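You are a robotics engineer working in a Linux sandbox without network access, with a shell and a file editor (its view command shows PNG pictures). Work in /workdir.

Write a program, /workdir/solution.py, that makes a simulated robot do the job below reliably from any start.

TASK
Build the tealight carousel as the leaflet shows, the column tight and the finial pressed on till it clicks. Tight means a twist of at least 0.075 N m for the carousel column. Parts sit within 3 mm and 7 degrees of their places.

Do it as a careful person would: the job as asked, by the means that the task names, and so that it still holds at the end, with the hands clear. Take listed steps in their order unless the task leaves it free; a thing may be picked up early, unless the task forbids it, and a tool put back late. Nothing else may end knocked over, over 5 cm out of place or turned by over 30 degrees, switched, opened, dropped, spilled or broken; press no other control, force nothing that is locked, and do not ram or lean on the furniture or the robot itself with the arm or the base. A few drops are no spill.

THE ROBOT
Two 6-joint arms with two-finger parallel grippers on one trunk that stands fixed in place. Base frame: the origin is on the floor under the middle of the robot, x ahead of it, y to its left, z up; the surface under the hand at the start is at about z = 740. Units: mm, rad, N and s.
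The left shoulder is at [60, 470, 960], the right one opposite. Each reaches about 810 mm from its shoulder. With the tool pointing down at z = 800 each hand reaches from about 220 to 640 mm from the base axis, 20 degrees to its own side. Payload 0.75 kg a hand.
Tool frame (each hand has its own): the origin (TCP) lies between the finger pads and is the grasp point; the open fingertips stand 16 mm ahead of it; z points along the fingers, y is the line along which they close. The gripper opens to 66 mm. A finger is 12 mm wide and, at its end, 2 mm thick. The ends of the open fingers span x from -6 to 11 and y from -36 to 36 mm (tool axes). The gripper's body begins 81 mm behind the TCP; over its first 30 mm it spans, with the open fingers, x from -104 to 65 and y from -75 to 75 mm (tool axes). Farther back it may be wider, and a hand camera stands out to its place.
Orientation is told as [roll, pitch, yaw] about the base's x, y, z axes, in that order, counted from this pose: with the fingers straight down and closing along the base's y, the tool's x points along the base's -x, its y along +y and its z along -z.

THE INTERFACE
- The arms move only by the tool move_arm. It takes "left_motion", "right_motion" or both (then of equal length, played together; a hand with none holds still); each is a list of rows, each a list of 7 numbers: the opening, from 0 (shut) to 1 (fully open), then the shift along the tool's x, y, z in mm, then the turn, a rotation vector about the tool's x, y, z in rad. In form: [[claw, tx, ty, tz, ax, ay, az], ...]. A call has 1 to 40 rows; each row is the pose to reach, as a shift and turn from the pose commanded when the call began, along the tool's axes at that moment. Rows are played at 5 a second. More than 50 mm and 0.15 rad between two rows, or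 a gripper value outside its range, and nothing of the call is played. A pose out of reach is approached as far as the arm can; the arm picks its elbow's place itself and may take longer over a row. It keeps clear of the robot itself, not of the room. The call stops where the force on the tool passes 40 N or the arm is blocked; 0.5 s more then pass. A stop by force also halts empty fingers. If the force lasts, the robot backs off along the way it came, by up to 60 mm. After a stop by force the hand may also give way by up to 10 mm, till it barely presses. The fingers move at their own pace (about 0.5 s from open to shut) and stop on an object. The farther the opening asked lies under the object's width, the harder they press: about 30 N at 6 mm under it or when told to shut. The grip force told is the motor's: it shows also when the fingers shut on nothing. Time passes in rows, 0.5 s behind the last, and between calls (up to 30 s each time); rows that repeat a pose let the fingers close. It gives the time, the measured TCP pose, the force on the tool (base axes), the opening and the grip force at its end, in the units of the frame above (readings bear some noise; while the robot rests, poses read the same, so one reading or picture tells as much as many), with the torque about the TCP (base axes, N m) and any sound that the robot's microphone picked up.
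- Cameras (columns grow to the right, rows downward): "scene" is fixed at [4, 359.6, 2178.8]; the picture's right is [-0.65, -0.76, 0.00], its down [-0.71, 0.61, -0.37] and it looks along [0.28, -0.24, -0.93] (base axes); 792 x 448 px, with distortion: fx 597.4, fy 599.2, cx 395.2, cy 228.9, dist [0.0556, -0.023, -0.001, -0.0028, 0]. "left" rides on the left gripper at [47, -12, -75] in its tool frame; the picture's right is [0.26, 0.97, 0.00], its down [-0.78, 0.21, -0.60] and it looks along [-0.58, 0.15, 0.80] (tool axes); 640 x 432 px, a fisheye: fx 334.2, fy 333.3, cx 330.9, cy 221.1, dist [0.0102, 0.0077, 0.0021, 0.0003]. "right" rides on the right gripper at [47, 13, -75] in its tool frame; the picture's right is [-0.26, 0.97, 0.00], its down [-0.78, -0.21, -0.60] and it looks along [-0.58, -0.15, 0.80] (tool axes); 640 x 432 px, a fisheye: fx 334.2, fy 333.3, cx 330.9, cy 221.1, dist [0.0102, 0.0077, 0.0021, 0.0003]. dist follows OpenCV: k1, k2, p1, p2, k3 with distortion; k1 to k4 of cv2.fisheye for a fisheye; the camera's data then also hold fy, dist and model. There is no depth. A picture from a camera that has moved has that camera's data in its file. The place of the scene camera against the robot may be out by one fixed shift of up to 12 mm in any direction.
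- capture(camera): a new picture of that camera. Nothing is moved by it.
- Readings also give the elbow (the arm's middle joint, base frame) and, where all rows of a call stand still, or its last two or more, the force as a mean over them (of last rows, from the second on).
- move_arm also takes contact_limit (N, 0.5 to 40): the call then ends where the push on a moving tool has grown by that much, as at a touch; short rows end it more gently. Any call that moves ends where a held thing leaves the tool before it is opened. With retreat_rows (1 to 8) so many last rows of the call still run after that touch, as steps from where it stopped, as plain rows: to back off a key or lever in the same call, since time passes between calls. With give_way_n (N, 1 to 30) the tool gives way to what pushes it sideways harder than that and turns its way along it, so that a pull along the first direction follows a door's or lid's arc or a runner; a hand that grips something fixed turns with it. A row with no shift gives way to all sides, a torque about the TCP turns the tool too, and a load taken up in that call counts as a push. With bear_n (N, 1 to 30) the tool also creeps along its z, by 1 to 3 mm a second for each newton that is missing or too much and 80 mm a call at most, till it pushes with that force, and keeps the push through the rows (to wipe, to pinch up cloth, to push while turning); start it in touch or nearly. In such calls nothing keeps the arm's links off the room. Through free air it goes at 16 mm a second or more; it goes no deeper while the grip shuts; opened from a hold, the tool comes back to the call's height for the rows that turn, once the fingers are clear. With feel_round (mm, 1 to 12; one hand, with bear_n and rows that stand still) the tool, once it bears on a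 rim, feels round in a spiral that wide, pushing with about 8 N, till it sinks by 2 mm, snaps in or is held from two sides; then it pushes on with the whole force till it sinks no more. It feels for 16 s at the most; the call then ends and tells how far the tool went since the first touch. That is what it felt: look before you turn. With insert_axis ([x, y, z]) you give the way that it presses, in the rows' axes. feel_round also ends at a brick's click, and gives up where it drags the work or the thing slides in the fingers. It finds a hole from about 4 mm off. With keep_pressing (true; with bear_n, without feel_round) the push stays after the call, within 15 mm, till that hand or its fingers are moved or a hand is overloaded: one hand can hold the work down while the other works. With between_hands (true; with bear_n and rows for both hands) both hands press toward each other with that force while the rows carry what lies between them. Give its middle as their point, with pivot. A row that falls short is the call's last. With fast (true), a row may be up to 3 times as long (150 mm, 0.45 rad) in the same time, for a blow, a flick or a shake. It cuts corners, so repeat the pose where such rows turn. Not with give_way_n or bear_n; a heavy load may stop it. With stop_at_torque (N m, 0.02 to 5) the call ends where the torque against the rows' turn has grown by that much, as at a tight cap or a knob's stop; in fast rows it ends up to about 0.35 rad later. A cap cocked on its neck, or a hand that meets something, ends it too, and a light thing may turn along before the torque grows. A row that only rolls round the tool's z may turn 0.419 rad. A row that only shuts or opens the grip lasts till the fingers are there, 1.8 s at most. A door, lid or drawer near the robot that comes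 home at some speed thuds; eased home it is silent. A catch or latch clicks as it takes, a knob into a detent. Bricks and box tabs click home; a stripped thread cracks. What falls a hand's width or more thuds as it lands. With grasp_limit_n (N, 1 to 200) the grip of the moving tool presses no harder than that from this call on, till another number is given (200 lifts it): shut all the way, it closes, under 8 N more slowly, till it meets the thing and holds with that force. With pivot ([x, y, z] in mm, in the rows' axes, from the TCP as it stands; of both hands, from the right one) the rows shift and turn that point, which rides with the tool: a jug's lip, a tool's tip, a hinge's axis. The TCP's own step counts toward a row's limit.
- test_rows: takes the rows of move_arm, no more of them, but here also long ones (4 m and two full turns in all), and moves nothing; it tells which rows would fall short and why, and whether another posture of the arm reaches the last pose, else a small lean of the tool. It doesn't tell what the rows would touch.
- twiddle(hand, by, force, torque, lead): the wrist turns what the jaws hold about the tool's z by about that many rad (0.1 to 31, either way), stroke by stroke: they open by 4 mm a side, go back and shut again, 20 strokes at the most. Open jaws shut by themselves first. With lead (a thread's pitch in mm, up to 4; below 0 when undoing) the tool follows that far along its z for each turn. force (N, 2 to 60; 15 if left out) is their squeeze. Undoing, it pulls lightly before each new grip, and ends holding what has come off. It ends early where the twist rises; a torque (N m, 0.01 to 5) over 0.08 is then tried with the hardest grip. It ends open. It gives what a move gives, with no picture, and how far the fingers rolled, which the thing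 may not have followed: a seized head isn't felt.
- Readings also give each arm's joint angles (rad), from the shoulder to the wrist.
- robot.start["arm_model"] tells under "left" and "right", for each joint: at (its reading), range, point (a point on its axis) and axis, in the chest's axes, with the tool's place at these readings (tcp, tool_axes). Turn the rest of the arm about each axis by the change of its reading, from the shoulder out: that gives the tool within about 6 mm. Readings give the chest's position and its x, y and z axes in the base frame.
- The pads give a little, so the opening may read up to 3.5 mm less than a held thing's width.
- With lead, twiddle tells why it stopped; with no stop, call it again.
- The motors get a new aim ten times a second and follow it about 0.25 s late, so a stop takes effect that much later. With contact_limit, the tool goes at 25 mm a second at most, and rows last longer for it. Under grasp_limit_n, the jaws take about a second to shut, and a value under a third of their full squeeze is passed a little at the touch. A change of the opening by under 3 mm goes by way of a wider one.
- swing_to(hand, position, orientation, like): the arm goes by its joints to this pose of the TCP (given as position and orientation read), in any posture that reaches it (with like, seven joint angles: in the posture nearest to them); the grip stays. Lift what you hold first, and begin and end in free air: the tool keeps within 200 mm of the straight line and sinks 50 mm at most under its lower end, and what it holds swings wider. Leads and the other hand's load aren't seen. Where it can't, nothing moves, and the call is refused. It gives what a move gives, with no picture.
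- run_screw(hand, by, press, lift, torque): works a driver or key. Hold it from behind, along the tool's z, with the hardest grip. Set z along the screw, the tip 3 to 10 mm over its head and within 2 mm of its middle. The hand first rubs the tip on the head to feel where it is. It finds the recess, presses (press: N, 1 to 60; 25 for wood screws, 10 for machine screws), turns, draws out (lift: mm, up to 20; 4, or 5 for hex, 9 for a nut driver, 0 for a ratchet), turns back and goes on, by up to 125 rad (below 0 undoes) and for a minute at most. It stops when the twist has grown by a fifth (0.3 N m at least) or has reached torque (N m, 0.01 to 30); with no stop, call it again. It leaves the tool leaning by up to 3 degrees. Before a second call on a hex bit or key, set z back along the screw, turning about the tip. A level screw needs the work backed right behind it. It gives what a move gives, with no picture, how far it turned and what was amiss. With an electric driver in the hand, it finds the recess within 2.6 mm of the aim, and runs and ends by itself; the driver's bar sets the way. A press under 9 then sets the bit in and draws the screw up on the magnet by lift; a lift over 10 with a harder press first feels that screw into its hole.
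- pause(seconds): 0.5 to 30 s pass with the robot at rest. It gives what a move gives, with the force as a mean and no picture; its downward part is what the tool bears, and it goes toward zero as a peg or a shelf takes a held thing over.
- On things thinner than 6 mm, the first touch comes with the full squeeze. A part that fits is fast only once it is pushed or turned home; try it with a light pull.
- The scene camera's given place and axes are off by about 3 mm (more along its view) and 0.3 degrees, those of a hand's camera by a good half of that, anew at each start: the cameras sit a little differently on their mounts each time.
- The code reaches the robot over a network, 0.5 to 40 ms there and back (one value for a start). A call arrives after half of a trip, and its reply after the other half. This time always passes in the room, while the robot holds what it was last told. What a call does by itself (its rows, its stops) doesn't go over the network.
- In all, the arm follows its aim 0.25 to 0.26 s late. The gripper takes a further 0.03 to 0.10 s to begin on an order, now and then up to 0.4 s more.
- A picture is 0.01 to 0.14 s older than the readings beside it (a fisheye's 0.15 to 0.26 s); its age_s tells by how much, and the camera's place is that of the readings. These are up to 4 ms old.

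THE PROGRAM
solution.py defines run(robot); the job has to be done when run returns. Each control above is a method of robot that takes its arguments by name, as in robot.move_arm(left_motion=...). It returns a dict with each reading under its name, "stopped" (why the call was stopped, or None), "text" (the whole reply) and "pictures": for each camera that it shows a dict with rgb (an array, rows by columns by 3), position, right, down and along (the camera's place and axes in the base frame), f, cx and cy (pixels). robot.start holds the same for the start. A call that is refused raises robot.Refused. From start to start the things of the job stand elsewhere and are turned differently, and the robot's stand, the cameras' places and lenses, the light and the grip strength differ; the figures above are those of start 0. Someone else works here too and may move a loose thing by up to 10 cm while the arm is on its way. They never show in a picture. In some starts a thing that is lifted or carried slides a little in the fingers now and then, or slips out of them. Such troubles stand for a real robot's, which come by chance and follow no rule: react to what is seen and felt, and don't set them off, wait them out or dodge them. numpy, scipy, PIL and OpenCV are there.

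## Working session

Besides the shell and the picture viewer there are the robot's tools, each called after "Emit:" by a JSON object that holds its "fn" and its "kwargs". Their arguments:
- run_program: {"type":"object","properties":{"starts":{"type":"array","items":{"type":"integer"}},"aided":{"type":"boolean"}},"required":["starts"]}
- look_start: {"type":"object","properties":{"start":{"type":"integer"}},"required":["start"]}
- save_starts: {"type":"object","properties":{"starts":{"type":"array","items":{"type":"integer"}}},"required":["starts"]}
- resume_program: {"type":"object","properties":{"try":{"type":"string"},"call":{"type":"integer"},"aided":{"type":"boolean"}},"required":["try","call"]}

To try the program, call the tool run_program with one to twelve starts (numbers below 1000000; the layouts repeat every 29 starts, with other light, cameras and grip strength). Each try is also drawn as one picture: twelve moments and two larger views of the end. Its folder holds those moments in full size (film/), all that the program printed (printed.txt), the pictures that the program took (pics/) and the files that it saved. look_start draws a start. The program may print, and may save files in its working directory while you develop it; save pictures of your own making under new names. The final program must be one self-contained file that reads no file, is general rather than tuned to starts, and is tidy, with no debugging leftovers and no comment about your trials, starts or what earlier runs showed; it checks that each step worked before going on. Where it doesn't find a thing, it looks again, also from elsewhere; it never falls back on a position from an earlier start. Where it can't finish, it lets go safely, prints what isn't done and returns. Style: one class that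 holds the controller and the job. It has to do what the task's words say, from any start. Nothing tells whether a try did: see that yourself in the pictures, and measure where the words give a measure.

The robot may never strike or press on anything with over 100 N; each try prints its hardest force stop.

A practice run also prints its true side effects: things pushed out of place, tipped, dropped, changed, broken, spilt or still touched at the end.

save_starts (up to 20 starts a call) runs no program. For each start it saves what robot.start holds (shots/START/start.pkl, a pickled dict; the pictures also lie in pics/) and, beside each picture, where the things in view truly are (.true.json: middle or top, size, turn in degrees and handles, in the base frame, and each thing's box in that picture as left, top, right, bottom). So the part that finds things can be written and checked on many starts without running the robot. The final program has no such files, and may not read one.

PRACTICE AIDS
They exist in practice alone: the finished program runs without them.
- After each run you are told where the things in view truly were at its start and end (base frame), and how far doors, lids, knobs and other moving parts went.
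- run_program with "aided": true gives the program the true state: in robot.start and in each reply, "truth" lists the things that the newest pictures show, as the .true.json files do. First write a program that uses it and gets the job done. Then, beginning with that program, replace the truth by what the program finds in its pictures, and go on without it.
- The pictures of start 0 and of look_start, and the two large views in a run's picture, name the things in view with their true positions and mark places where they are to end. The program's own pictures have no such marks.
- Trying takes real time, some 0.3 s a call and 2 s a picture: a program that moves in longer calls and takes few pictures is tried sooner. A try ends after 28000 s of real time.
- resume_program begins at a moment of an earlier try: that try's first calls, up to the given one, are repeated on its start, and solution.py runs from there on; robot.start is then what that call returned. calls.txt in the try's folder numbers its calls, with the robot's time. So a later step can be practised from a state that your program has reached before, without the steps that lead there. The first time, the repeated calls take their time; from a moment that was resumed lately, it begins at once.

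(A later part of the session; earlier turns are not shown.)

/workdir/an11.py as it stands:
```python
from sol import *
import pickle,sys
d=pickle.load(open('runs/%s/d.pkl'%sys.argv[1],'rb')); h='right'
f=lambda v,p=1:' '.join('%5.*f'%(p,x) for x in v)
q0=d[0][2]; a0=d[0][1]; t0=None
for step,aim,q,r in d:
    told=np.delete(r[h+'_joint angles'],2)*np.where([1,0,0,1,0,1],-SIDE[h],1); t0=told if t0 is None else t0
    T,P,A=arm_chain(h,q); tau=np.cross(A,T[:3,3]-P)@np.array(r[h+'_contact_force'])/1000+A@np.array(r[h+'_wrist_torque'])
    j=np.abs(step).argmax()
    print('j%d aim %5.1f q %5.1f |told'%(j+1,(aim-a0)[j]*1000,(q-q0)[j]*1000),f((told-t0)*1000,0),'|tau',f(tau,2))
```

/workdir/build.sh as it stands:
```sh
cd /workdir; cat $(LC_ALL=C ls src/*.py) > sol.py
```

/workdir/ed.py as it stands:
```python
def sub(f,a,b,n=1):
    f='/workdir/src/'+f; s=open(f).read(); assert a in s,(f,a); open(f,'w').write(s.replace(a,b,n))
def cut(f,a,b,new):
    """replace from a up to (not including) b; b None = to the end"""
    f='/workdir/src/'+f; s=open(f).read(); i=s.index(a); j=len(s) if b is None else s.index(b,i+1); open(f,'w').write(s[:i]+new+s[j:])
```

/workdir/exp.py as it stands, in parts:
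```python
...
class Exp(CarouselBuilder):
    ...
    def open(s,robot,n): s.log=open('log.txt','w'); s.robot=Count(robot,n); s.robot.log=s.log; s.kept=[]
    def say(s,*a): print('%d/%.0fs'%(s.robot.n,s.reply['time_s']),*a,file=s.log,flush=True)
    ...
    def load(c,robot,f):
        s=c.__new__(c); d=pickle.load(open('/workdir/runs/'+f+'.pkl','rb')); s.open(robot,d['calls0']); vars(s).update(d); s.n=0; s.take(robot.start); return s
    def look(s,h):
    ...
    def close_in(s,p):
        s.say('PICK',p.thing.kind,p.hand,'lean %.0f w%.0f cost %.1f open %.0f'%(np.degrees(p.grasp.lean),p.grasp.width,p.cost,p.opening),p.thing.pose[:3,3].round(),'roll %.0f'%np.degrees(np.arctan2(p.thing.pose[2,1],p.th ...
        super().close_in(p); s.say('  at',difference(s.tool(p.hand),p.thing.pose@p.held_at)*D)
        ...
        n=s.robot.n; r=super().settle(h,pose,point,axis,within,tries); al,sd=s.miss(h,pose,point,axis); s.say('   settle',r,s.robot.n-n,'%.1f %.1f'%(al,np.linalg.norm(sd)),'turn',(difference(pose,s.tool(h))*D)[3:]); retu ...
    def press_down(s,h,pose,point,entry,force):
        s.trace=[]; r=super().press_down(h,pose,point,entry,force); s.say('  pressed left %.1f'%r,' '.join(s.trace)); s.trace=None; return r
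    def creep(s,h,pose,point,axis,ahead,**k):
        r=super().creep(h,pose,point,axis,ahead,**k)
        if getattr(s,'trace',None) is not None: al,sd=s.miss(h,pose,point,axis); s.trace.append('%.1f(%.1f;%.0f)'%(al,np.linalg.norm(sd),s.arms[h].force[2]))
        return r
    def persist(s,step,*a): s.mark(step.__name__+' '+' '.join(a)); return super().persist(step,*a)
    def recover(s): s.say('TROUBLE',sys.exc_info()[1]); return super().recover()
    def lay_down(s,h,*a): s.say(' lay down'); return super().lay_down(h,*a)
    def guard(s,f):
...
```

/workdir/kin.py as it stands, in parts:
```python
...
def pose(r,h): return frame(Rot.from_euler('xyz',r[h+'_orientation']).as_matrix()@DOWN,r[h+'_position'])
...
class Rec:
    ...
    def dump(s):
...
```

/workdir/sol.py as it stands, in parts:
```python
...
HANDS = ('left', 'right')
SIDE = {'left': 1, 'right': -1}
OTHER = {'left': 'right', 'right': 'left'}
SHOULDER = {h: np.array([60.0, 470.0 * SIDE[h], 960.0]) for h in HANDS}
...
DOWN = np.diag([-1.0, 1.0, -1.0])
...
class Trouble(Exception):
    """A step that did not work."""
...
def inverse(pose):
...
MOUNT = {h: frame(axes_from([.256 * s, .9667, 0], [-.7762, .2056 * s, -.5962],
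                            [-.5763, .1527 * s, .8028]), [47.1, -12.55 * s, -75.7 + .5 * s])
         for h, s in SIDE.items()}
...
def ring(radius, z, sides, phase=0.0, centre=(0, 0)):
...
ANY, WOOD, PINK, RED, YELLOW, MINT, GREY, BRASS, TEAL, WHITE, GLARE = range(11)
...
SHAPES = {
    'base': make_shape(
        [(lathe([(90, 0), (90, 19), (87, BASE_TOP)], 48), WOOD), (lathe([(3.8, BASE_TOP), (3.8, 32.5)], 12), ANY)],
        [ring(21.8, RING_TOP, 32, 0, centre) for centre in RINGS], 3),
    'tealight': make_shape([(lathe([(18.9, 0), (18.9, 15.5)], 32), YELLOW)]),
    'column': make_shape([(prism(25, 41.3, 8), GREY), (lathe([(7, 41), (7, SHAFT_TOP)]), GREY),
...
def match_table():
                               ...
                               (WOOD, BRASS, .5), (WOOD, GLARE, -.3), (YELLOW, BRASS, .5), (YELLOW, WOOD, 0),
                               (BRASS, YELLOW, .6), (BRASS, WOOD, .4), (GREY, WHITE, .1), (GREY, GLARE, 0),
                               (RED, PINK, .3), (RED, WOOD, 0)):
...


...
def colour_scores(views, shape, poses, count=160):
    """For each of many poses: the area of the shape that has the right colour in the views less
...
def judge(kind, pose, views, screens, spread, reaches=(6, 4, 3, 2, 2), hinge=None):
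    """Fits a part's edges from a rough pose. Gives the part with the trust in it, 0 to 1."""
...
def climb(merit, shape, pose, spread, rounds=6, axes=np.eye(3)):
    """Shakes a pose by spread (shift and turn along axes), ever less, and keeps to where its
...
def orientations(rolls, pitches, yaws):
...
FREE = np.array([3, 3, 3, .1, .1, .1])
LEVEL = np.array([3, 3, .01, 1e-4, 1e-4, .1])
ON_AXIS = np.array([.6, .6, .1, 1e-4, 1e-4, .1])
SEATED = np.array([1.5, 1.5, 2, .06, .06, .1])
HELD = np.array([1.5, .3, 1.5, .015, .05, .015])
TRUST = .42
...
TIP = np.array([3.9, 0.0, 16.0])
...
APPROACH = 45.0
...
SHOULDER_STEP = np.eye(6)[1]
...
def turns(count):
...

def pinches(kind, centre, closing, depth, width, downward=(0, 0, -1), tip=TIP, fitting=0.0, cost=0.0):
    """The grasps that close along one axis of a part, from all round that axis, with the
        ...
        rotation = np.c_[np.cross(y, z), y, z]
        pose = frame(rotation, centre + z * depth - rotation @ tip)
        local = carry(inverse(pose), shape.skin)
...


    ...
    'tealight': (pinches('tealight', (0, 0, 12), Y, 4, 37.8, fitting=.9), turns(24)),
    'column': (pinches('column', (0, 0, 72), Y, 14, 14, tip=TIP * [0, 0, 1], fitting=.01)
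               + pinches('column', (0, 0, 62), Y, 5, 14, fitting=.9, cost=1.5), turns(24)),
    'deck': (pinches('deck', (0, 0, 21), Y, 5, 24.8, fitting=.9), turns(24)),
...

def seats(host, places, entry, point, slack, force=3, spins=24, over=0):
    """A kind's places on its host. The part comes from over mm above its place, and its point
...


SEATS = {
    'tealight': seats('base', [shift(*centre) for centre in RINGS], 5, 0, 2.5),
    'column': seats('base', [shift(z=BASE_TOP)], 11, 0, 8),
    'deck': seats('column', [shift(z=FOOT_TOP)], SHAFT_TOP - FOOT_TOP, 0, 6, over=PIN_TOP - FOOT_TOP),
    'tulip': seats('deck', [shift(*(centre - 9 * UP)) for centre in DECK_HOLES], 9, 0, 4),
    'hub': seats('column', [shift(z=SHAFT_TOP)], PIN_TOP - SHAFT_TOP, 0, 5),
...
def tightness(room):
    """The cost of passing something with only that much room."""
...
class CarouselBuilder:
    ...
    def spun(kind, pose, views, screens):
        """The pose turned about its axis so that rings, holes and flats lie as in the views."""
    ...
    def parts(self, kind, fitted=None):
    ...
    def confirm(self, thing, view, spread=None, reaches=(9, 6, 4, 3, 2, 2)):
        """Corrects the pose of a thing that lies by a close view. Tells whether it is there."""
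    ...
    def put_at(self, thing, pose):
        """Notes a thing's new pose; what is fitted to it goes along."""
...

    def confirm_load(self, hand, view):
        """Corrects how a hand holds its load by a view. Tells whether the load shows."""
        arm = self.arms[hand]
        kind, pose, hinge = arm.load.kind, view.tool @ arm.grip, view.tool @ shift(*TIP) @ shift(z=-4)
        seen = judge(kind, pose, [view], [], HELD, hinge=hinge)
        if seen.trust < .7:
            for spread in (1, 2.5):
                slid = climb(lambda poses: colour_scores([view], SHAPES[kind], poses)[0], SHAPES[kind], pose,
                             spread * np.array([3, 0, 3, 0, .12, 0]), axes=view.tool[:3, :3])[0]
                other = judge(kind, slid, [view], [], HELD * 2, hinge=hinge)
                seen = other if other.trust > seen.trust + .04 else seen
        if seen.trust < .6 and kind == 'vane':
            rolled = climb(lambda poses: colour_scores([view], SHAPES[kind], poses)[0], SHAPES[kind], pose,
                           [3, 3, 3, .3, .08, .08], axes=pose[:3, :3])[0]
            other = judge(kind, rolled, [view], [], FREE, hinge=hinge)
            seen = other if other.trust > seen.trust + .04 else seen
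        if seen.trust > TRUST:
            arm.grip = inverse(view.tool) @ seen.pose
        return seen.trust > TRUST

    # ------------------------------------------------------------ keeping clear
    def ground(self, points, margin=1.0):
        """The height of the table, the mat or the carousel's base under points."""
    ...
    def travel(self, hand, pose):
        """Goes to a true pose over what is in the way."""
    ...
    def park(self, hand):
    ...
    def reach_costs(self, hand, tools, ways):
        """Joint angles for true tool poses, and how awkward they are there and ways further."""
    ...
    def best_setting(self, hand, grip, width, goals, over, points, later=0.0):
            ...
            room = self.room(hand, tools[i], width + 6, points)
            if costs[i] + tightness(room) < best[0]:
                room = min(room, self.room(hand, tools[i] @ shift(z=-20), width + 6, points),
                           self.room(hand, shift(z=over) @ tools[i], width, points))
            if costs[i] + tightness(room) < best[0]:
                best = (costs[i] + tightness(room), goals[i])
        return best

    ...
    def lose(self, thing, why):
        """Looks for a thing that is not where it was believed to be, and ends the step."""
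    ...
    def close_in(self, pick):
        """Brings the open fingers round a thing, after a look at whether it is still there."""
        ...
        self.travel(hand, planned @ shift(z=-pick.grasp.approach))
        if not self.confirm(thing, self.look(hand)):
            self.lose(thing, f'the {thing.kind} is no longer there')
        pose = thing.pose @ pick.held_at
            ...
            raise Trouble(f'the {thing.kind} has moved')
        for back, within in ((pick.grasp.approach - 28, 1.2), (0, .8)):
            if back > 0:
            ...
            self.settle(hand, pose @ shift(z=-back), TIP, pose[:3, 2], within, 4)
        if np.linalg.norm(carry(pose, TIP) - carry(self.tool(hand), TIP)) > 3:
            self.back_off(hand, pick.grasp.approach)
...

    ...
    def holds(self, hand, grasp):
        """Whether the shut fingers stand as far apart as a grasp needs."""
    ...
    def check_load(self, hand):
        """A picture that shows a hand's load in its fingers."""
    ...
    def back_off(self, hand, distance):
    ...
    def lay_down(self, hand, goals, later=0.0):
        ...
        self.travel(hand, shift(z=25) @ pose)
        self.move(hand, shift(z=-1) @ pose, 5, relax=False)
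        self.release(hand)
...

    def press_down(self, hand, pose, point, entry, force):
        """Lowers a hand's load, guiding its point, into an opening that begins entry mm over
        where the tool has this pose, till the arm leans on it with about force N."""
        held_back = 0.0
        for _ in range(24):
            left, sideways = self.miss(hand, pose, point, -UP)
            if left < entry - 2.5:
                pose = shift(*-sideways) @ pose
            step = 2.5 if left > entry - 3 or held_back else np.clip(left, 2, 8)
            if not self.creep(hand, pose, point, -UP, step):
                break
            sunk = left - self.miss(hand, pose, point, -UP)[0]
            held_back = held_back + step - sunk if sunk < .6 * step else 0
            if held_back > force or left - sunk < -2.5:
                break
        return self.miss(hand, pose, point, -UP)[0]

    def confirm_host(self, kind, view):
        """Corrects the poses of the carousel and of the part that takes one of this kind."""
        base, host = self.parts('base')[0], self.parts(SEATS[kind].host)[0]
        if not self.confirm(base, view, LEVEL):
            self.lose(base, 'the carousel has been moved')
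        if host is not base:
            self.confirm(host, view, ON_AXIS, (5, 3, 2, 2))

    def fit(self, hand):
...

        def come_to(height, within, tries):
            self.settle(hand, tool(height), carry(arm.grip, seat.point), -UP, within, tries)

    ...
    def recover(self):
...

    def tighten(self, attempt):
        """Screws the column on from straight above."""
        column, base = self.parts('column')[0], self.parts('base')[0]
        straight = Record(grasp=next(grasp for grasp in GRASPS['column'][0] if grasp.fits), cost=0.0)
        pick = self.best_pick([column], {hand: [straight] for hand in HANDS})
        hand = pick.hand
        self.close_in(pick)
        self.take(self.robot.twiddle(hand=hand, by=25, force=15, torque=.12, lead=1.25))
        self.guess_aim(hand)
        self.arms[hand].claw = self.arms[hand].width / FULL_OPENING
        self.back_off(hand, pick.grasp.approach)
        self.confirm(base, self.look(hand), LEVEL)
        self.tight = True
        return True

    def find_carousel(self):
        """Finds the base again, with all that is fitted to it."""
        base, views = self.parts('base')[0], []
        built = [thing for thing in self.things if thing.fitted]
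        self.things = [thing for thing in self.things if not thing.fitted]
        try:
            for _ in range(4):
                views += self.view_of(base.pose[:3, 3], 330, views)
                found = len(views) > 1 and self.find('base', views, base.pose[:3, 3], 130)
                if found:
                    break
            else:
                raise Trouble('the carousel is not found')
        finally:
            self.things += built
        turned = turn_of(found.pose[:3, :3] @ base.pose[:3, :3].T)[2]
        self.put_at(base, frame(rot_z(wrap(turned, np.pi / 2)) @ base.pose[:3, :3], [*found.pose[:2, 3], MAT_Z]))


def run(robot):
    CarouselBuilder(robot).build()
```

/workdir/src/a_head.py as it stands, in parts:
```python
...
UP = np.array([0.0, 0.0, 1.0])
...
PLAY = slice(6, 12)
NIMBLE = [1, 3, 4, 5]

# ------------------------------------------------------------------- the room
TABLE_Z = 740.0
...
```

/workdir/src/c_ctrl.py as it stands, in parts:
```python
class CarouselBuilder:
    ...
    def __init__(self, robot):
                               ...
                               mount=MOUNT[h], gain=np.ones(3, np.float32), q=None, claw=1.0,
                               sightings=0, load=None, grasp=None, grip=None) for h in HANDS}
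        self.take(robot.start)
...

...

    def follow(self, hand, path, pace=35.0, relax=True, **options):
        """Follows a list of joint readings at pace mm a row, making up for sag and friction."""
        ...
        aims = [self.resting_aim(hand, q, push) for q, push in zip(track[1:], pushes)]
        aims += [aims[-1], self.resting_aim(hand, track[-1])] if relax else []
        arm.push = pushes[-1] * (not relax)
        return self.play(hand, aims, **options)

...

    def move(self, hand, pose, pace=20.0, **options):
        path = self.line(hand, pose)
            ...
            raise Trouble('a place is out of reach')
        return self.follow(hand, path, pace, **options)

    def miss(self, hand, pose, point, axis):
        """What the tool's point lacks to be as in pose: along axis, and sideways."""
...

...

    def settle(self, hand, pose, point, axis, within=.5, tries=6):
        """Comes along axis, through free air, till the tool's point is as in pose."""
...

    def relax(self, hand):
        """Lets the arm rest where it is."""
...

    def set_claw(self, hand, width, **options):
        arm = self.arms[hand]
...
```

```bash
cd /workdir && cat > solution.py <<'E'
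import sys; sys.path.append('/workdir')
from exp import *
def run(robot):
    s=Exp.load(robot,'016_start0/m6'); data=[]
    def f():
        for h in HANDS[1:]:
            a=s.arms[h]; s.park(OTHER[h]); a.claw=.3; k=SIDE[h]
            T=frame(orientations([0],[-25],[50])[0]@DOWN,[400,0,940]); s.travel(h,shift(z=25)@T); s.relax(h)
            def go(step,n=1):
                for i in range(n):
                    s0=a.aim+np.array(step)/1000; s.play(h,[s0+np.eye(6)[5]*.03,s0])
                    data.append((step,a.aim.copy(),a.q.copy(),{k:v for k,v in s.reply.items() if k.startswith(h)}))
            go([0]*6,3)
            go([0,0,0,0,1,0],12)
            go([0,0,0,0,-1,0],14)
            go([0,0,0,1,0,0],10)
            go([0,1.5,0,0,0,0],20)
    s.guard(f); pickle.dump(data,open('d.pkl','wb'))
E
```

```text
(no output)
```

Emit:
{"fn": "resume_program", "kwargs": {"try": "016_start0", "call": 223}}

```text
start 0: the program ran to its end; ended at 341 s after 62 calls; force stops 0; side effects: none; picture: runs/026_start0/film.png
truly, at the start (base frame, mm): beeswax tealight middle [293.0, 33.0, 756.0], turned 152.0 degrees; beeswax tealight middle [282.0, 170.0, 756.0], turned 135.0 degrees; beeswax tealight middle [322.0, -122.0, 756.0], turned -161.0 degrees; beeswax tealight middle [315.0, -302.0, 756.0], turned -165.0 degrees; carousel base middle [509.0, -19.0, 764.0], turned 175.0 degrees; green deck middle [293.0, 264.0, 761.0], turned -4.0 degrees; wooden tulip middle [527.0, -213.0, 767.0], turned -109.0 degrees; wooden tulip middle [299.0, -246.0, 767.0], turned 76.0 degrees; wooden tulip middle [312.0, -192.0, 767.0], turned -148.0 degrees; vane hub middle [564.0, -160.0, 758.0], turned -90.0 degrees; card vane middle [370.0, 420.0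, 747.0], turned 138.0 degrees; card vane middle [405.0, 255.0, 769.0], turned 0.0 degrees; card vane middle [542.0, 413.0, 754.0], turned -13.0 degrees; card vane middle [456.0, -175.0, 762.0], turned -95.0 degrees; card vane middle [645.0, -360.0, 758.0], turned -86.0 degrees; card vane middle [517.0, -369.0, 752.0], turned -67.0 degrees
truly, at the end (base frame, mm): beeswax tealight middle [361.0, 32.0, 778.0], turned 163.0 degrees; beeswax tealight middle [451.0, 25.0, 778.0], turned 41.0 degrees; beeswax tealight middle [353.0, -57.0, 778.0], turned 178.0 degrees; beeswax tealight middle [442.0, -65.0, 778.0], turned -38.0 degrees; carousel base middle [401.0, -17.0, 764.0], turned 175.0 degrees; green deck middle [293.0, 264.0, 761.0], turned -4.0 degrees; wooden tulip middle [527.0, -213.0, 767.0], turned -109.0 degrees; wooden tulip middle [299.0, -246.0, 767.0], turned 76.0 degrees; wooden tulip middle [312.0, -192.0, 767.0], turned -148.0 degrees; vane hub middle [564.0, -160.0, 758.0], turned -90.0 degrees; card vane middle [370.0, 420.0, 747.0], turned 138.0 degrees; card vane middle [405.0, 255.0, 769.0], turned 0.0 degrees; card vane middle [542.0, 413.0, 754.0], turned -13.0 degrees; card vane middle [456.0, -175.0, 762.0], turned -95.0 degrees; card vane middle [645.0, -360.0, 758.0], turned -86.0 degrees; card vane middle [517.0, -369.0, 752.0], turned -67.0 degrees
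end 285 341s cpu 2 {'base': 1, 'tealight': 4, 'column': 1}
```

```bash
cd /workdir && python3 an11.py 026_start0 | sed 's/  */ /g'
```

```text
j1 aim 0.0 q 0.0 |told 0 0 0 0 0 0 |tau 0.12 0.43 0.14 0.11 -0.03 0.08
j1 aim 0.0 q 0.1 |told 0 0 0 2 0 -7 |tau 0.13 0.65 0.29 0.08 -0.00 0.06
j1 aim 0.0 q -0.6 |told 0 0 0 0 0 -2 |tau -0.10 0.14 0.04 0.02 -0.01 0.08
j5 aim 1.0 q -3.0 |told 0 0 0 2 -1 -9 |tau 0.12 -0.43 -0.71 0.05 -0.35 0.04
j5 aim 2.0 q 3.4 |told 0 0 0 4 4 -3 |tau 0.52 0.90 1.27 0.26 0.62 0.10
j5 aim 3.0 q 2.3 |told 0 0 0 2 4 -5 |tau -0.10 0.29 0.15 0.01 0.01 0.05
j5 aim 4.0 q -0.3 |told 0 0 0 0 4 -7 |tau 0.07 -0.29 -0.29 0.10 -0.05 0.10
j5 aim 5.0 q 3.4 |told 0 0 0 0 7 -3 |tau 0.30 0.27 0.43 0.13 0.20 0.07
j5 aim 6.0 q 5.4 |told 0 0 0 2 7 -9 |tau -0.11 1.18 0.82 -0.00 0.22 0.07
j5 aim 7.0 q 3.1 |told 0 -1 0 2 6 -3 |tau 0.58 0.30 -0.16 0.21 -0.17 0.06
j5 aim 8.0 q 1.3 |told 0 -1 0 4 6 -9 |tau 0.23 0.07 -0.27 0.09 -0.17 0.06
j5 aim 9.0 q 9.7 |told 0 -1 0 7 11 -14 |tau 0.08 0.70 1.32 0.07 0.75 0.08
j5 aim 10.0 q 6.8 |told 0 -1 0 0 11 -2 |tau 0.25 -0.14 -0.75 0.11 -0.49 0.05
j5 aim 11.0 q 15.7 |told 0 -1 -2 4 20 -10 |tau 0.24 0.87 1.93 0.09 1.11 0.03
j5 aim 12.0 q 15.8 |told 0 -1 -2 4 20 -9 |tau -0.11 1.19 1.37 -0.01 0.63 0.05
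j5 aim 11.0 q 17.4 |told 0 -1 -2 0 20 0 |tau 0.57 1.02 1.56 0.25 0.85 0.07
j5 aim 10.0 q 18.0 |told 0 -1 -3 2 20 -5 |tau -0.19 0.74 1.10 -0.02 0.59 0.09
j5 aim 9.0 q 7.6 |told 0 -1 -3 2 11 -3 |tau 0.24 -0.03 0.13 0.08 0.06 0.02
j5 aim 8.0 q 8.4 |told 0 -1 -3 2 9 -5 |tau 0.64 -0.05 -0.77 0.21 -0.52 0.04
j5 aim 7.0 q 5.9 |told 0 -1 -3 2 7 -5 |tau 0.42 -0.36 -0.84 0.16 -0.47 0.06
j5 aim 6.0 q 3.6 |told 0 -1 -3 4 6 -9 |tau 0.20 0.08 -0.71 0.11 -0.55 0.07
j5 aim 5.0 q 3.6 |told 0 -1 -2 0 6 -5 |tau 0.00 -0.53 -0.88 0.08 -0.44 0.08
j5 aim 4.0 q 5.2 |told 0 -1 0 -2 6 0 |tau -0.22 0.18 0.30 0.02 0.14 0.09
j5 aim 3.0 q -0.5 |told 0 -1 0 2 2 -10 |tau -0.03 0.12 -0.50 -0.00 -0.37 0.05
j5 aim 2.0 q -2.1 |told 0 -1 0 2 0 -7 |tau 0.17 -0.29 -0.57 0.05 -0.28 0.04
j5 aim 1.0 q 1.7 |told 0 -1 0 5 6 -12 |tau 0.35 0.33 0.77 0.16 0.45 0.06
j5 aim 0.0 q 2.3 |told 0 -1 0 2 6 0 |tau 0.00 0.16 0.97 0.13 0.70 0.11
j5 aim -1.0 q 3.1 |told 0 -1 0 2 6 -5 |tau 0.03 0.50 1.05 0.01 0.63 0.03
j5 aim -2.0 q -11.3 |told 0 -1 0 4 -8 -9 |tau 0.00 -0.66 -1.82 -0.00 -1.11 0.03
j4 aim 1.0 q 2.4 |told 0 -1 0 2 -1 0 |tau -0.21 0.38 0.45 0.02 0.16 0.06
j4 aim 2.0 q 3.3 |told 0 -1 0 4 -7 -5 |tau -0.44 -0.71 -1.66 -0.12 -0.96 0.02
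j4 aim 3.0 q 2.4 |told 0 -1 0 4 0 -9 |tau 0.32 -0.07 -0.16 0.12 -0.04 0.07
j4 aim 4.0 q 1.0 |told 0 -1 0 2 -3 2 |tau -0.25 0.20 -0.19 0.04 -0.18 0.11
j4 aim 5.0 q 4.1 |told 0 -1 0 4 2 -2 |tau -0.10 0.34 0.42 -0.01 0.23 0.06
j4 aim 6.0 q 3.8 |told 0 -1 0 4 -3 -3 |tau 0.11 0.42 0.04 0.06 -0.05 0.04
j4 aim 7.0 q 6.2 |told 0 -1 0 7 2 -3 |tau 0.32 0.24 0.13 0.13 0.05 0.07
j4 aim 8.0 q 11.8 |told 0 -1 0 12 -3 -10 |tau 0.47 -0.11 -0.45 0.11 -0.25 -0.01
j4 aim 9.0 q 11.4 |told 0 -1 0 10 -1 -7 |tau -0.29 -0.04 -0.36 -0.08 -0.20 0.03
j4 aim 10.0 q 11.4 |told 0 -1 0 12 -1 -7 |tau 0.10 0.09 0.57 0.06 0.37 0.07
j2 aim 1.5 q -2.8 |told 0 -1 0 14 -1 -9 |tau 0.18 0.53 0.84 0.07 0.41 0.04
j2 aim 3.0 q -3.2 |told 0 -1 0 7 -3 0 |tau -0.02 0.21 0.27 0.12 0.19 0.09
j2 aim 4.5 q -3.2 |told 0 -1 0 9 -3 -3 |tau -0.05 -0.33 0.33 -0.02 0.40 0.05
j2 aim 6.0 q -2.5 |told 0 -1 0 14 -3 -10 |tau 0.26 -0.31 -0.50 0.10 -0.23 0.04
j2 aim 7.5 q -2.7 |told 0 -1 2 10 2 4 |tau -0.68 0.21 1.57 -0.15 1.09 0.05
j2 aim 9.0 q -2.8 |told 0 -1 2 10 0 -2 |tau 0.26 -0.66 0.02 0.11 0.31 0.05
j2 aim 10.5 q -3.0 |told 0 -1 2 12 0 -5 |tau -0.22 0.00 1.02 -0.04 0.74 0.05
j2 aim 12.0 q 0.0 |told 0 0 2 9 -1 -3 |tau 0.07 -0.59 0.13 0.09 0.38 0.07
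j2 aim 13.5 q 0.5 |told 0 2 0 12 -3 -9 |tau -0.07 -0.86 -0.69 -0.03 -0.15 0.04
j2 aim 15.0 q 3.6 |told 0 6 0 7 2 -2 |tau 0.11 0.12 1.01 0.10 0.75 0.09
j2 aim 16.5 q 4.6 |told 0 6 2 7 -5 0 |tau -0.63 -0.77 -0.45 -0.17 -0.01 0.06
j2 aim 18.0 q 5.2 |told 0 6 2 12 -3 -3 |tau -0.03 -0.56 0.50 0.00 0.54 0.05
j2 aim 19.5 q 8.4 |told 0 9 2 10 -5 -9 |tau -0.15 -0.37 -0.30 0.08 -0.05 0.11
j2 aim 21.0 q 7.4 |told 0 9 2 12 -1 -10 |tau 0.23 -0.36 0.30 0.09 0.32 0.04
j2 aim 22.5 q 8.9 |told 0 11 2 5 -7 -2 |tau 0.18 -1.16 -1.16 0.13 -0.41 0.09
j2 aim 24.0 q 10.8 |told 0 11 2 7 -5 -3 |tau 0.25 -1.14 -0.31 0.11 0.18 0.09
j2 aim 25.5 q 10.0 |told 0 11 2 9 -5 -3 |tau 0.15 -0.98 0.01 0.09 0.36 0.08
j2 aim 27.0 q 10.7 |told 0 11 2 9 -7 -5 |tau -0.16 -0.89 -0.49 0.02 -0.01 0.10
j2 aim 28.5 q 16.3 |told 0 16 2 7 -5 0 |tau 0.14 -0.39 -0.20 0.10 -0.00 0.05
j2 aim 30.0 q 16.6 |told 0 16 2 10 -3 -2 |tau -0.03 -0.50 0.21 0.08 0.28 0.09
```

```bash
cd /workdir && python3 - <<'E'
from ed import sub,cut
cut('c_ctrl.py','    def miss(','    def relax(','''    def calm(self, hand):
        """The joint readings without the wrist's tremor, which scatters it about its aim."""
        arm = self.arms[hand]
        return np.r_[arm.q[:3], (arm.q + arm.aim - self.resting_aim(hand, arm.q) - arm.trim)[3:]]

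    def miss(self, hand, pose, point, axis, q=None):
        """What the tool's point lacks to be as in pose: along axis, and sideways."""
        lack = carry(pose, point) - carry(self.tool(hand, q), point)
        return lack @ axis, lack - axis * (lack @ axis)

    def creep(self, hand, pose, point, axis, ahead, free=True):
        """A small step: ahead mm along axis, and sideways to where the tool's point is in pose.
        Waist and elbow stick most, so they rest unless the step needs them."""
        arm, q = self.arms[hand], self.calm(hand)
        _, joints, axes = arm_chain(hand, q)
        moves = np.c_[np.cross(axes, carry(arm_pose(hand, q), point) - joints), axes].T
        task, step = np.vstack([moves[:3], 200 * axis @ moves[3:]]), np.zeros(6)
        step[NIMBLE] = np.linalg.solve(task[:, NIMBLE], np.r_[ahead * axis, 0])
        if np.linalg.norm(moves[3:] @ step) > .0025 * abs(ahead):
            step = np.linalg.solve(moves, np.r_[ahead * axis, 0, 0, 0])
        task[:3] -= np.outer(axis, axis @ task[:3])
        wanted = np.r_[self.miss(hand, pose, point, axis, q)[1], 200 * difference(pose, self.tool(hand, q))[3:] @ axis]
        step[3:] += np.linalg.lstsq(task[:, 3:], wanted, rcond=None)[0]
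        push = np.sign(step) * (np.abs(step) > .0005) * [1, 1, 1, 0, 0, 0]
        push[1] = push[1] or arm.push[1]
        start = np.where(push, arm.aim + (push - arm.push) * self.friction(hand, q), self.resting_aim(hand, q) + arm.trim)
        rows = int(abs(ahead) / 4) + 1
        arm.push = push
        # The arm ignores turns under 10 mrad; a small roll there and back makes it heed them.
        played = self.play(hand, [start + step * (i + 1) / rows + .025 * ROLL for i in range(rows)] + [start + step])
        if free and played:
            arm.trim[3:5] += .2 * (self.calm(hand) - arm.q)[3:5]
        return played

    def settle(self, hand, pose, point, axis, tries=4):
        """Comes along axis, through free air, till the tool's point is as in pose."""
        for count in range(tries):
            ahead, sideways = self.miss(hand, pose, point, axis)
            if np.linalg.norm(sideways) > 4 or np.linalg.norm(difference(pose, self.tool(hand))[3:]) > .04:
                self.move(hand, nudged(pose, np.r_[-axis * np.clip(ahead, 0, 4), 0, 0, 0]), 8, relax=False)
            elif count and -2 < ahead < 1.2 and np.linalg.norm(self.miss(hand, pose, point, axis, self.calm(hand))[1]) < .5:
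                return
            else:
                self.creep(hand, pose, point, axis, 0 if -2 < ahead < .8 else ahead - .4 - .2 * max(ahead - 3, 0))

''')
sub('a_head.py',"NIMBLE = [1, 3, 4, 5]\n","NIMBLE = [1, 3, 4, 5]\nROLL = np.eye(6)[5]\n")
sub('c_ctrl.py',"sightings=0,","trim=np.zeros(6), sightings=0,")
sub('c_ctrl.py',"        arm.push = pushes[-1] * (not relax)\n","        arm.push, arm.trim = pushes[-1] * (not relax), arm.trim * np.exp(-np.abs(track[-1] - arm.q).max())\n")
s=open('exp.py').read()
a=s.index('    def settle('); b=s.index('    def press_down')
s=s[:a]+'''    def settle(s,h,pose,point,axis,*a):
        n=s.robot.n; r=super().settle(h,pose,point,axis,*a); al,sd=s.miss(h,pose,point,axis); s.say('   settle',s.robot.n-n,'%.1f %.1f'%(al,np.linalg.norm(sd)),'turn',(difference(pose,s.tool(h))*D)[3:],'trim',s.arms[h].trim[3:5]*1000); return r
'''+s[b:]
s=s.replace("def creep(s,h,pose,point,axis,ahead,**k):\n        r=super().creep(h,pose,point,axis,ahead,**k)","def creep(s,h,pose,point,axis,ahead,*a,**k):\n        r=super().creep(h,pose,point,axis,ahead,*a,**k)")
s=s.replace("s.take(robot.start); return s","s.take(robot.start); [vars(a).setdefault('trim',np.zeros(6)) for a in s.arms.values()]; return s")
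open('exp.py','w').write(s)
E
sh build.sh; cat > solution.py <<'E'
import sys; sys.path.append('/workdir')
from exp import *
np.set_printoptions(precision=1)
def run(robot):
    s=Exp.load(robot,'016_start0/m6')
    def f():
        for h in HANDS:
            a=s.arms[h]; s.park(OTHER[h]); a.claw=.3; k=SIDE[h]
            for x,y,z,pitch,yaw in [(400,0,930,0,0),(400,0,930,-25,-50*k),(420,-30*k,900,-35,-30*k),(380,300*k,830,0,40),(560,200*k,830,-20,10),(350,250*k,830,25,30)]:
                T=frame(orientations([0],[pitch],[yaw])[0]@DOWN,[x,y,z]); 
                if s.joints_for(h,shift(z=25)@T) is None or s.joints_for(h,shift(z=-15)@T) is None: s.say('no'); continue
                s.travel(h,shift(z=25)@T); s.move(h,shift(z=8)@T,6,relax=False); al,sd=s.miss(h,T,TIP,-UP); s.trace=['%.1f(%.1f)'%(al,np.linalg.norm(sd))]
                s.settle(h,shift(z=3.5)@T,TIP,-UP); s.trace.append('|')
                for i in range(7): s.creep(h,T,TIP,-UP,2.5)
                s.say(h,x,y,pitch,a.q,' '.join(s.trace),(difference(T,s.tool(h))*D)[3:],a.trim[3:5]*1000); s.trace=None
    s.guard(f)
E
```

```text
(no output)
```

Emit:
{"fn": "resume_program", "kwargs": {"try": "016_start0", "call": 223}}

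```text
start 0: the program ran to its end; ended at 420 s after 123 calls; force stops 0; side effects: none; picture: runs/027_start0/film.png
truly, at the start (base frame, mm): beeswax tealight middle [293.0, 33.0, 756.0], turned 152.0 degrees; beeswax tealight middle [282.0, 170.0, 756.0], turned 135.0 degrees; beeswax tealight middle [322.0, -122.0, 756.0], turned -161.0 degrees; beeswax tealight middle [315.0, -302.0, 756.0], turned -165.0 degrees; carousel base middle [509.0, -19.0, 764.0], turned 175.0 degrees; green deck middle [293.0, 264.0, 761.0], turned -4.0 degrees; wooden tulip middle [527.0, -213.0, 767.0], turned -109.0 degrees; wooden tulip middle [299.0, -246.0, 767.0], turned 76.0 degrees; wooden tulip middle [312.0, -192.0, 767.0], turned -148.0 degrees; vane hub middle [564.0, -160.0, 758.0], turned -90.0 degrees; card vane middle [370.0, 420.0, 747.0], turned 138.0 degrees; card vane middle [405.0, 255.0, 769.0], turned 0.0 degrees; card vane middle [542.0, 413.0, 754.0], turned -13.0 degrees; card vane middle [456.0, -175.0, 762.0], turned -95.0 degrees; card vane middle [645.0, -360.0, 758.0], turned -86.0 degrees; card vane middle [517.0, -369.0, 752.0], turned -67.0 degrees
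truly, at the end (base frame, mm): beeswax tealight middle [361.0, 32.0, 778.0], turned 163.0 degrees; beeswax tealight middle [451.0, 25.0, 778.0], turned 41.0 degrees; beeswax tealight middle [353.0, -57.0, 778.0], turned 178.0 degrees; beeswax tealight middle [442.0, -65.0, 778.0], turned -38.0 degrees; carousel base middle [401.0, -17.0, 764.0], turned 175.0 degrees; green deck middle [293.0, 264.0, 761.0], turned -4.0 degrees; wooden tulip middle [527.0, -213.0, 767.0], turned -109.0 degrees; wooden tulip middle [299.0, -246.0, 767.0], turned 76.0 degrees; wooden tulip middle [312.0, -192.0, 767.0], turned -148.0 degrees; vane hub middle [564.0, -160.0, 758.0], turned -90.0 degrees; card vane middle [370.0, 420.0, 747.0], turned 138.0 degrees; card vane middle [405.0, 255.0, 769.0], turned 0.0 degrees; card vane middle [542.0, 413.0, 754.0], turned -13.0 degrees; card vane middle [456.0, -175.0, 762.0], turned -95.0 degrees; card vane middle [645.0, -360.0, 758.0], turned -86.0 degrees; card vane middle [517.0, -369.0, 752.0], turned -67.0 degrees
end 346 420s cpu 4 {'base': 1, 'tealight': 4, 'column': 1}
```

```bash
cd /workdir && grep -v settle runs/027_start0/log.txt | cut -c1-500
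```

```text
223/276s no
233/287s left 400 0 -25 [-1.   0.6  1.2  0.1  0.9 -0.1] 7.8(0.8) 0.1(0.3;0) | -0.4(0.6;1) -0.7(0.4;3) -6.0(0.7;1) -7.8(0.8;1) -12.2(0.7;1) -12.3(0.4;2) -14.8(1.2;3) [-1.  -0.3  0.5] [-1.2  3.2]
245/300s left 420 -30 -35 [-1.   0.7  1.1  0.4  0.8 -0.7] 7.3(0.8) 2.9(1.3;1) -1.7(0.9;1) -1.5(0.6;2) | 0.6(0.8;2) -3.5(0.3;1) -4.9(0.5;1) -8.5(0.2;1) -10.9(0.4;2) -15.4(0.9;0) -15.6(0.3;2) [-1.3 -0.7  0.1] [-1.6  0.3]
256/314s left 380 300 0 [-0.5  0.3  2.   0.   0.8 -1.2] 8.3(0.4) -1.3(1.4;1) -1.2(0.4;2) | -0.4(0.8;1) -2.6(0.4;1) -5.2(1.1;2) -8.2(0.8;1) -9.8(0.5;2) -12.8(0.4;1) -14.9(0.2;2) [-0.4 -0.7  0.5] [0.1 0.3]
266/325s left 560 200 -20 [-0.6  0.8  1.2  0.3  0.9 -0.9] 7.1(2.2) 1.0(0.5;2) | 0.3(0.4;3) -1.6(0.7;2) -4.9(0.7;2) -8.2(0.6;2) -10.0(0.4;2) -13.6(0.7;2) -15.6(0.7;2) [-0.  -0.1  0.1] [-1.3  2.6]
277/337s left 350 250 25 [-0.5  0.5  1.8 -0.4  1.1 -0.8] 8.0(0.9) -0.6(1.0;1) -1.3(0.3;2) | 0.9(1.0;2) -2.1(1.0;1) -5.7(0.4;1) -7.1(0.9;1) -9.5(1.2;2) -11.7(0.5;2) -14.9(0.7;1) [-0.4 -0.5  0.6] [1.9 1.4]
291/356s right 400 0 0 [0.9 0.9 0.5 0.  1.7 0.9] 8.1(0.8) -7.5(0.6;0) 1.4(0.8;2) -4.0(0.3;1) 2.1(1.1;1) | 0.7(1.3;-2) 0.6(0.4;-3) -0.5(0.3;-1) -0.5(0.4;0) -4.2(1.1;-2) -7.9(1.3;-2) -14.6(0.7;1) [ 0.9 -0.7  0.4] [-1.5  0.1]
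301/368s right 400 0 -25 [0.9 0.5 1.3 0.  0.9 0.1] 7.0(1.6) 0.6(0.8;0) | 2.2(0.8;2) -1.5(0.5;1) -3.9(0.6;2) -6.7(0.5;1) -8.9(0.5;2) -13.1(1.5;1) -16.2(0.8;0) [ 1.2 -1.3  0.2] [-0.7  0.3]
314/382s right 420 30 -35 [ 1.   0.7  1.3 -0.4  0.7  0.8] 9.0(1.1) -2.5(1.4;2) 3.0(0.3;-2) 1.2(0.8;3) -1.2(0.7;1) | -1.6(1.4;1) -2.3(0.8;1) -3.5(1.2;2) -9.1(0.3;2) -10.1(0.7;2) -12.4(1.3;3) -17.5(1.3;0) [ 1.  -0.9  0.4] [-0.3  2.6]
324/395s right 380 -300 0 [ 0.4  0.3  2.   0.   0.8 -0.3] 8.0(1.1) -0.4(0.5;2) | -0.4(0.7;1) -2.5(0.1;2) -5.2(0.8;2) -6.9(0.9;2) -10.3(1.2;1) -12.4(0.9;2) -14.7(0.6;2) [-0.2 -0.9 -0.1] [-1.9  0.3]
336/408s right 560 -200 -20 [ 0.5  0.7  1.4 -0.1  0.8  0.4] 7.9(0.8) 2.5(0.8;2) 0.5(1.1;2) -1.1(0.7;2) | -1.4(0.8;2) -4.4(0.7;2) -7.7(1.8;2) -8.9(0.8;2) -11.8(0.5;2) -14.0(0.4;1) -18.2(1.3;1) [ 0.1 -0.9  0.2] [-1.3  0.6]
346/420s right 350 -250 25 [0.6 0.6 1.7 0.1 1.4 0.1] 8.5(1.2) 0.5(1.0;2) | 0.8(1.2;1) -1.4(0.4;2) -3.7(0.4;2) -6.0(0.4;1) -8.5(0.2;2) -10.9(0.6;2) -13.5(0.2;2) [ 0.2 -0.7  0.4] [ 0.  -0.1]
```

```bash
cd /workdir && python3 - <<'E'
from ed import sub,cut
sub('c_ctrl.py',"""        push[1] = push[1] or arm.push[1]
        start = np.where(push, arm.aim + (push - arm.push) * self.friction(hand, q), self.resting_aim(hand, q) + arm.trim)
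""","""        push[1] = push[1] or arm.push[1]
        start = np.where(push * arm.push > 0, arm.aim,
                         self.resting_aim(hand, q, .8 * push) + arm.trim)
""")
sub('c_ctrl.py',"def follow(self, hand, path, pace=35.0, relax=True, **options):","def follow(self, hand, path, pace=35.0):")
sub('c_ctrl.py',"""        aims += [aims[-1], self.resting_aim(hand, track[-1])] if relax else []
        arm.push, arm.trim = pushes[-1] * (not relax), arm.trim * np.exp(-np.abs(track[-1] - arm.q).max())
        return self.play(hand, aims, **options)""","""        arm.push, arm.trim = np.zeros(6), arm.trim * np.exp(-np.abs(track[-1] - arm.q).max())
        return self.play(hand, aims + [aims[-1], self.resting_aim(hand, track[-1])])""")
sub('c_ctrl.py',"def move(self, hand, pose, pace=20.0, **options):","def move(self, hand, pose, pace=20.0):")
sub('c_ctrl.py',"return self.follow(hand, path, pace, **options)","return self.follow(hand, path, pace)")
sub('c_ctrl.py',", 8, relax=False)",", 8)")
sub('c_ctrl.py',"""    def set_claw(self, hand, width, **options):""","""    def leaning(self, hand):
        \"\"\"By how many mm the shoulder's aim lies deeper than is needed to go down in free air.\"\"\"
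        arm = self.arms[hand]
        lever = np.linalg.norm((self.tool(hand)[:3, 3] - SHOULDER[hand])[:2])
        return (arm.aim - self.resting_aim(hand, arm.q, 1.0))[1] * lever

    def set_claw(self, hand, width, **options):""")
sub('b3x_colour.py',"(GREY, WHITE, .1), (GREY, GLARE, 0),","(GREY, WHITE, .1), (GREY, GLARE, 0), (GREY, WOOD, 0),")
sub('b3x_colour.py',"SEATED = np.array([1.5, 1.5, 2, .06, .06, .1])","SEATED = np.array([.7, .7, 3, .06, .06, .1])")
sub('b4_reach.py',"""    'column': (pinches('column', (0, 0, 72), Y, 14, 14, tip=TIP * [0, 0, 1], fitting=.01)
               + pinches('column', (0, 0, 62), Y, 5, 14, fitting=.9, cost=1.5), turns(24)),""","""    'column': (pinches('column', (0, 0, 62), Y, 5, 14, fitting=.9), turns(24)),""")
sub('b4_reach.py',"""def seats(host""","""# The grasp from straight above on two flats of the column's foot, to screw it on.
SPANNER = Record(pose=frame(DOWN, [0, 0, 48]), width=25.0, cost=0.0, approach=APPROACH)
STROKE, TWIST = 1.5 * np.pi, .15


def seats(host""")
sub('b4_reach.py',"tip=TIP, fitting","fitting"); sub('b4_reach.py',"rotation @ tip)","rotation @ TIP)")
sub('b4_reach.py',"slack, force=3,","slack, force=4,")
cut('e_hand.py',"        for back, within in","        if np.linalg.norm(carry(pose, TIP)","""        for back in (pick.grasp.approach - 24, 0):
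            self.move(hand, pose @ shift(z=-back - 5), 12) if back else None
            self.settle(hand, pose @ shift(z=-back), TIP, pose[:3, 2], 4)
""")
sub('e_hand.py',", 5, relax=False)",", 5)")
cut('e_hand.py',"    def press_down(","    def confirm_host(",'''    def press_down(self, hand, pose, point, entry, force):
        """Lowers a hand's load, guiding its point, into an opening that begins entry mm over
        where the tool has this pose, till the arm leans on it with about force N. On the
        opening's rim it feels around. Gives what the load then lacks to be in."""
        offsets = list(SPIRAL)
        for _ in range(40):
            left, sideways = self.miss(hand, pose, point, -UP)
            inside, bearing = left < entry - 3, self.leaning(hand) > force
            if left < -3 or bearing and (inside or not offsets):
                break
            aim = shift(*-sideways) @ pose if inside else shift(*offsets.pop(0)) @ pose if bearing else pose
            step = 0 if bearing else np.clip(left, 2.5, 8) if inside and self.leaning(hand) < 1 else 2.5
            if not self.creep(hand, aim, point, -UP, step, free=left > entry + 2):
                break
        return self.miss(hand, pose, point, -UP)[0]

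''')
cut('e_hand.py',"        def come_to(",None,'''        def come_to(height):
            self.move(hand, tool(height + 3), 6)
            self.settle(hand, tool(height), carry(arm.grip, seat.point), -UP)

        self.travel(hand, tool(seat.over + 18))
        self.confirm_host(kind, self.check_load(hand))
        if seat.over > seat.entry:
            come_to(seat.over + 4)
        for attempt in range(4):
            come_to(seat.entry + 4.5)
            self.confirm_host(kind, self.check_load(hand))
            left = self.press_down(hand, tool(0), carry(arm.grip, seat.point), seat.entry, seat.force + attempt)
            if left < seat.slack:
                return host.pose @ place
            self.relax(hand)
            self.move(hand, shift(z=seat.entry + 10 - left) @ self.tool(hand), 6)
        raise Trouble(f'the {kind} does not go in')
''')
sub('b4_reach.py',"STROKE, TWIST","SPIRAL = np.vstack([np.zeros(3), ring(1, 0, 3), ring(1.7, 0, 3, np.pi)])\nSTROKE, TWIST")
sub('e_hand.py',"""        if host is not base:
            self.confirm(host""","""        if host.kind in ('deck', 'hub'):
            self.confirm(host""")
cut('f_job.py',"    def tighten(","    def find_carousel(",'''    def tighten(self, attempt):
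        """Screws the column on from straight above, pressing so that the base cannot turn along."""
        column, base = self.parts('column')[0], self.parts('base')[0]
        grasps, options = turns(8) @ SPANNER.pose, []
        for hand in HANDS:
            q, costs = self.reach_costs(hand, column.pose @ grasps, [APPROACH * UP])
            options += zip(costs + 20 * (q[:, 5] + STROKE / 2) ** 2, [hand] * 8, grasps)
        cost, hand, held_at = min(options, key=lambda option: option[0])
        if cost == np.inf:
            raise Trouble('the column is out of reach')
        self.close_in(Record(hand=hand, thing=column, grasp=SPANNER, held_at=held_at, opening=44.0))
        self.relax(hand)
        twist = self.screw(hand)
        self.relax(hand)
        self.set_claw(hand, 44)
        self.back_off(hand, APPROACH)
        self.see_carousel(self.look(hand), turned=True)
        self.tight = twist >= TWIST
        return self.tight

    def screw(self, hand):
        """Turns the column stroke by stroke till it is tight. Gives the last twist in N m, less
        what the wrist takes to turn it while it runs free."""
        arm, torques = self.arms[hand], []
        start = arm.aim
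        for stroke in range(8):
            self.set_claw(hand, 0)
            if not self.holds(hand, SPANNER):
                break
            pressed = start + (.018 + .005 * max(stroke - 4, 0)) * SHOULDER_STEP
            for turn in np.linspace(0, STROKE, 17)[1:]:
                if not self.play(hand, [pressed + turn * ROLL]):
                    return 0.0
                torques.append(self.reply[hand + '_wrist_torque'][2])
                twist = torques[-1] - min(np.median(torques + [.1] * 4), .14)
                if twist >= TWIST:
                    return twist
            self.play(hand, [start + STROKE * ROLL])
            self.set_claw(hand, 44)
            self.play(hand, [start])
        return 0.0

    def see_carousel(self, view, turned=False):
        """Corrects the pose of the carousel by a view; it may have been turned far."""
        base = self.parts('base')[0]
        if turned:
            self.put_at(base, self.spun('base', base.pose, [view], self.screens(base, *self.parts('tealight', True))))
        if not self.confirm(base, view, LEVEL):
            self.lose(base, 'the carousel has been moved')

''')
cut('e_hand.py',"        base, host = self.parts('base')","        if host.kind in","""        host = self.parts(SEATS[kind].host)[0]
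        self.see_carousel(view)
""")
sub('e_hand.py',"""        if not self.confirm(thing, self.look(hand)):
            self.lose(thing, f'the {thing.kind} is no longer there')""","""        if thing.fitted:
            self.see_carousel(self.look(hand))
        elif not self.confirm(thing, self.look(hand)):
            self.lose(thing, f'the {thing.kind} is no longer there')""")
cut('cf_find.py',"    def confirm_load(",None,'''    def confirm_load(self, hand, view):
        """Corrects how a hand holds its load by a view. Tells whether the load shows, or is hidden."""
        arm = self.arms[hand]
        kind, pose, hinge = arm.load.kind, view.tool @ arm.grip, view.tool @ shift(*TIP) @ shift(z=-4)
        screens = self.screens(arm.load)
        seen = judge(kind, pose, [view], screens, HELD, hinge=hinge)
        if seen.count < 15:
            return True

        def better(spread, axes, fit_spread):
            slid = climb(lambda poses: colour_scores([view], SHAPES[kind], poses)[0], SHAPES[kind], pose, spread, axes=axes)[0]
            return max(seen, judge(kind, slid, [view], screens, fit_spread, hinge=hinge),
                       key=lambda option: option.trust + .04 * (option is seen))

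        for reach in (1, 2.5) if seen.trust < .65 else ():
            seen = better(reach * np.array([3, 0, 3, 0, .12, 0]), view.tool[:3, :3], HELD * 2)
        if seen.trust < .6 and kind == 'vane':
            seen = better([3, 3, 3, .3, .08, .08], pose[:3, :3], FREE)
        if seen.trust > TRUST:
            arm.grip = inverse(view.tool) @ seen.pose
        return seen.trust > TRUST
''')
sub('d_plan.py',"""            if costs[i] + tightness(room) < best[0]:
                best = (costs[i] + tightness(room), goals[i])""","""            if costs[i] + tightness(room) < best[0]:
                eye, sight = carry(tools[i], [MOUNT[hand][:3, 3], TIP])
                share = np.clip((points - eye) @ (sight - eye) / ((sight - eye) @ (sight - eye)), 0, .8)
                hidden = np.linalg.norm(eye + share[:, None] * (sight - eye) - points, axis=1).min(initial=99) < 7
                best = min(best, (costs[i] + tightness(room) + 2 * hidden, goals[i]), key=lambda option: option[0])""")
s=open('exp.py').read()
s=s.replace("    def recover(s)","    def screw(s,h):\n        r=super().screw(h); s.say('  screw',r,'q6 %.2f'%s.arms[h].q[5],s.arms[h].force); return r\n    def recover(s)")
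s=s.replace("'lean %.0f w%.0f cost %.1f open %.0f'%(np.degrees(p.grasp.lean),p.grasp.width,p.cost,p.opening)","'lean %.0f w%.0f cost %.1f open %.0f'%(np.degrees(getattr(p.grasp,'lean',0)),p.grasp.width,getattr(p,'cost',0),p.opening)").replace("getattr(p.use,'goals',None)","getattr(getattr(p,'use',0),'goals',None)")
s=s.replace("'%.1f(%.1f;%.0f)'%(al,np.linalg.norm(sd),s.arms[h].force[2])","'%.1f(%.1f;%.0f)'%(al,np.linalg.norm(sd),s.leaning(h))")
open('exp.py','w').write(s)
E
sh build.sh; grep -n "relax=" sol.py; cat > solution.py <<'E'
import sys; sys.path.append('/workdir')
from exp import *
def run(robot):
    s=Exp.load(robot,'016_start0/m6')
    s.guard(s.go_on)
E
```

```text
(no output)
```

Emit:
{"fn": "resume_program", "kwargs": {"try": "016_start0", "call": 223}}

```text
start 0: the program ran to its end; ended at 1274 s after 686 calls; force stops 0; side effects: none; picture: runs/028_start0/film.png
truly, at the start (base frame, mm): beeswax tealight middle [293.0, 33.0, 756.0], turned 152.0 degrees; beeswax tealight middle [282.0, 170.0, 756.0], turned 135.0 degrees; beeswax tealight middle [322.0, -122.0, 756.0], turned -161.0 degrees; beeswax tealight middle [315.0, -302.0, 756.0], turned -165.0 degrees; carousel base middle [509.0, -19.0, 764.0], turned 175.0 degrees; green deck middle [293.0, 264.0, 761.0], turned -4.0 degrees; wooden tulip middle [527.0, -213.0, 767.0], turned -109.0 degrees; wooden tulip middle [299.0, -246.0, 767.0], turned 76.0 degrees; wooden tulip middle [312.0, -192.0, 767.0], turned -148.0 degrees; vane hub middle [564.0, -160.0, 758.0], turned -90.0 degrees; card vane middle [370.0, 420.0, 747.0], turned 138.0 degrees; card vane middle [405.0, 255.0, 769.0], turned 0.0 degrees; card vane middle [542.0, 413.0, 754.0], turned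 -13.0 degrees; card vane middle [456.0, -175.0, 762.0], turned -95.0 degrees; card vane middle [645.0, -360.0, 758.0], turned -86.0 degrees; card vane middle [517.0, -369.0, 752.0], turned -67.0 degrees
truly, at the end (base frame, mm): beeswax tealight middle [368.0, 37.0, 778.0], turned 156.0 degrees; beeswax tealight middle [456.0, 18.0, 778.0], turned 34.0 degrees; beeswax tealight middle [348.0, -51.0, 778.0], turned 171.0 degrees; beeswax tealight middle [436.0, -70.0, 778.0], turned -45.0 degrees; carousel base middle [401.0, -17.0, 764.0], turned 167.0 degrees; green deck middle [401.0, -16.0, 827.0], turned 148.0 degrees; wooden tulip middle [453.0, -299.0, 767.0], turned -78.0 degrees; wooden tulip middle [424.0, -3.0, 837.0], turned -131.0 degrees; wooden tulip middle [400.0, -43.0, 837.0], turned -114.0 degrees; vane hub middle [564.0, -160.0, 758.0], turned -90.0 degrees; card vane middle [370.0, 420.0, 747.0], turned 138.0 degrees; card vane middle [405.0, 255.0, 769.0], turned 0.0 degrees; card vane middle [542.0, 413.0, 754.0], turned -13.0 degrees; card vane middle [456.0, -175.0, 762.0], turned -95.0 degrees; card vane middle [645.0, -360.0, 757.0], turned -87.0 degrees; card vane middle [517.0, -369.0, 752.0], turned -67.0 degrees
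Trying again: the tulip is not in its place.
Trying again: a place is out of reach.
Trying again: the carousel has been moved.
Trying again: the carousel is not found.
Trying again: the carousel has been moved.
Trying again: the carousel has been moved.
Trying again: the carousel has been moved.
Trying again: a place is out of reach.
Trying again: a place is out of reach.
Trying again: a place is out of reach.
sol.Trouble: no try worked
end 909 1274s cpu 58 {'base': 1, 'tealight': 4, 'column': 1, 'deck': 1, 'tulip': 1}
```

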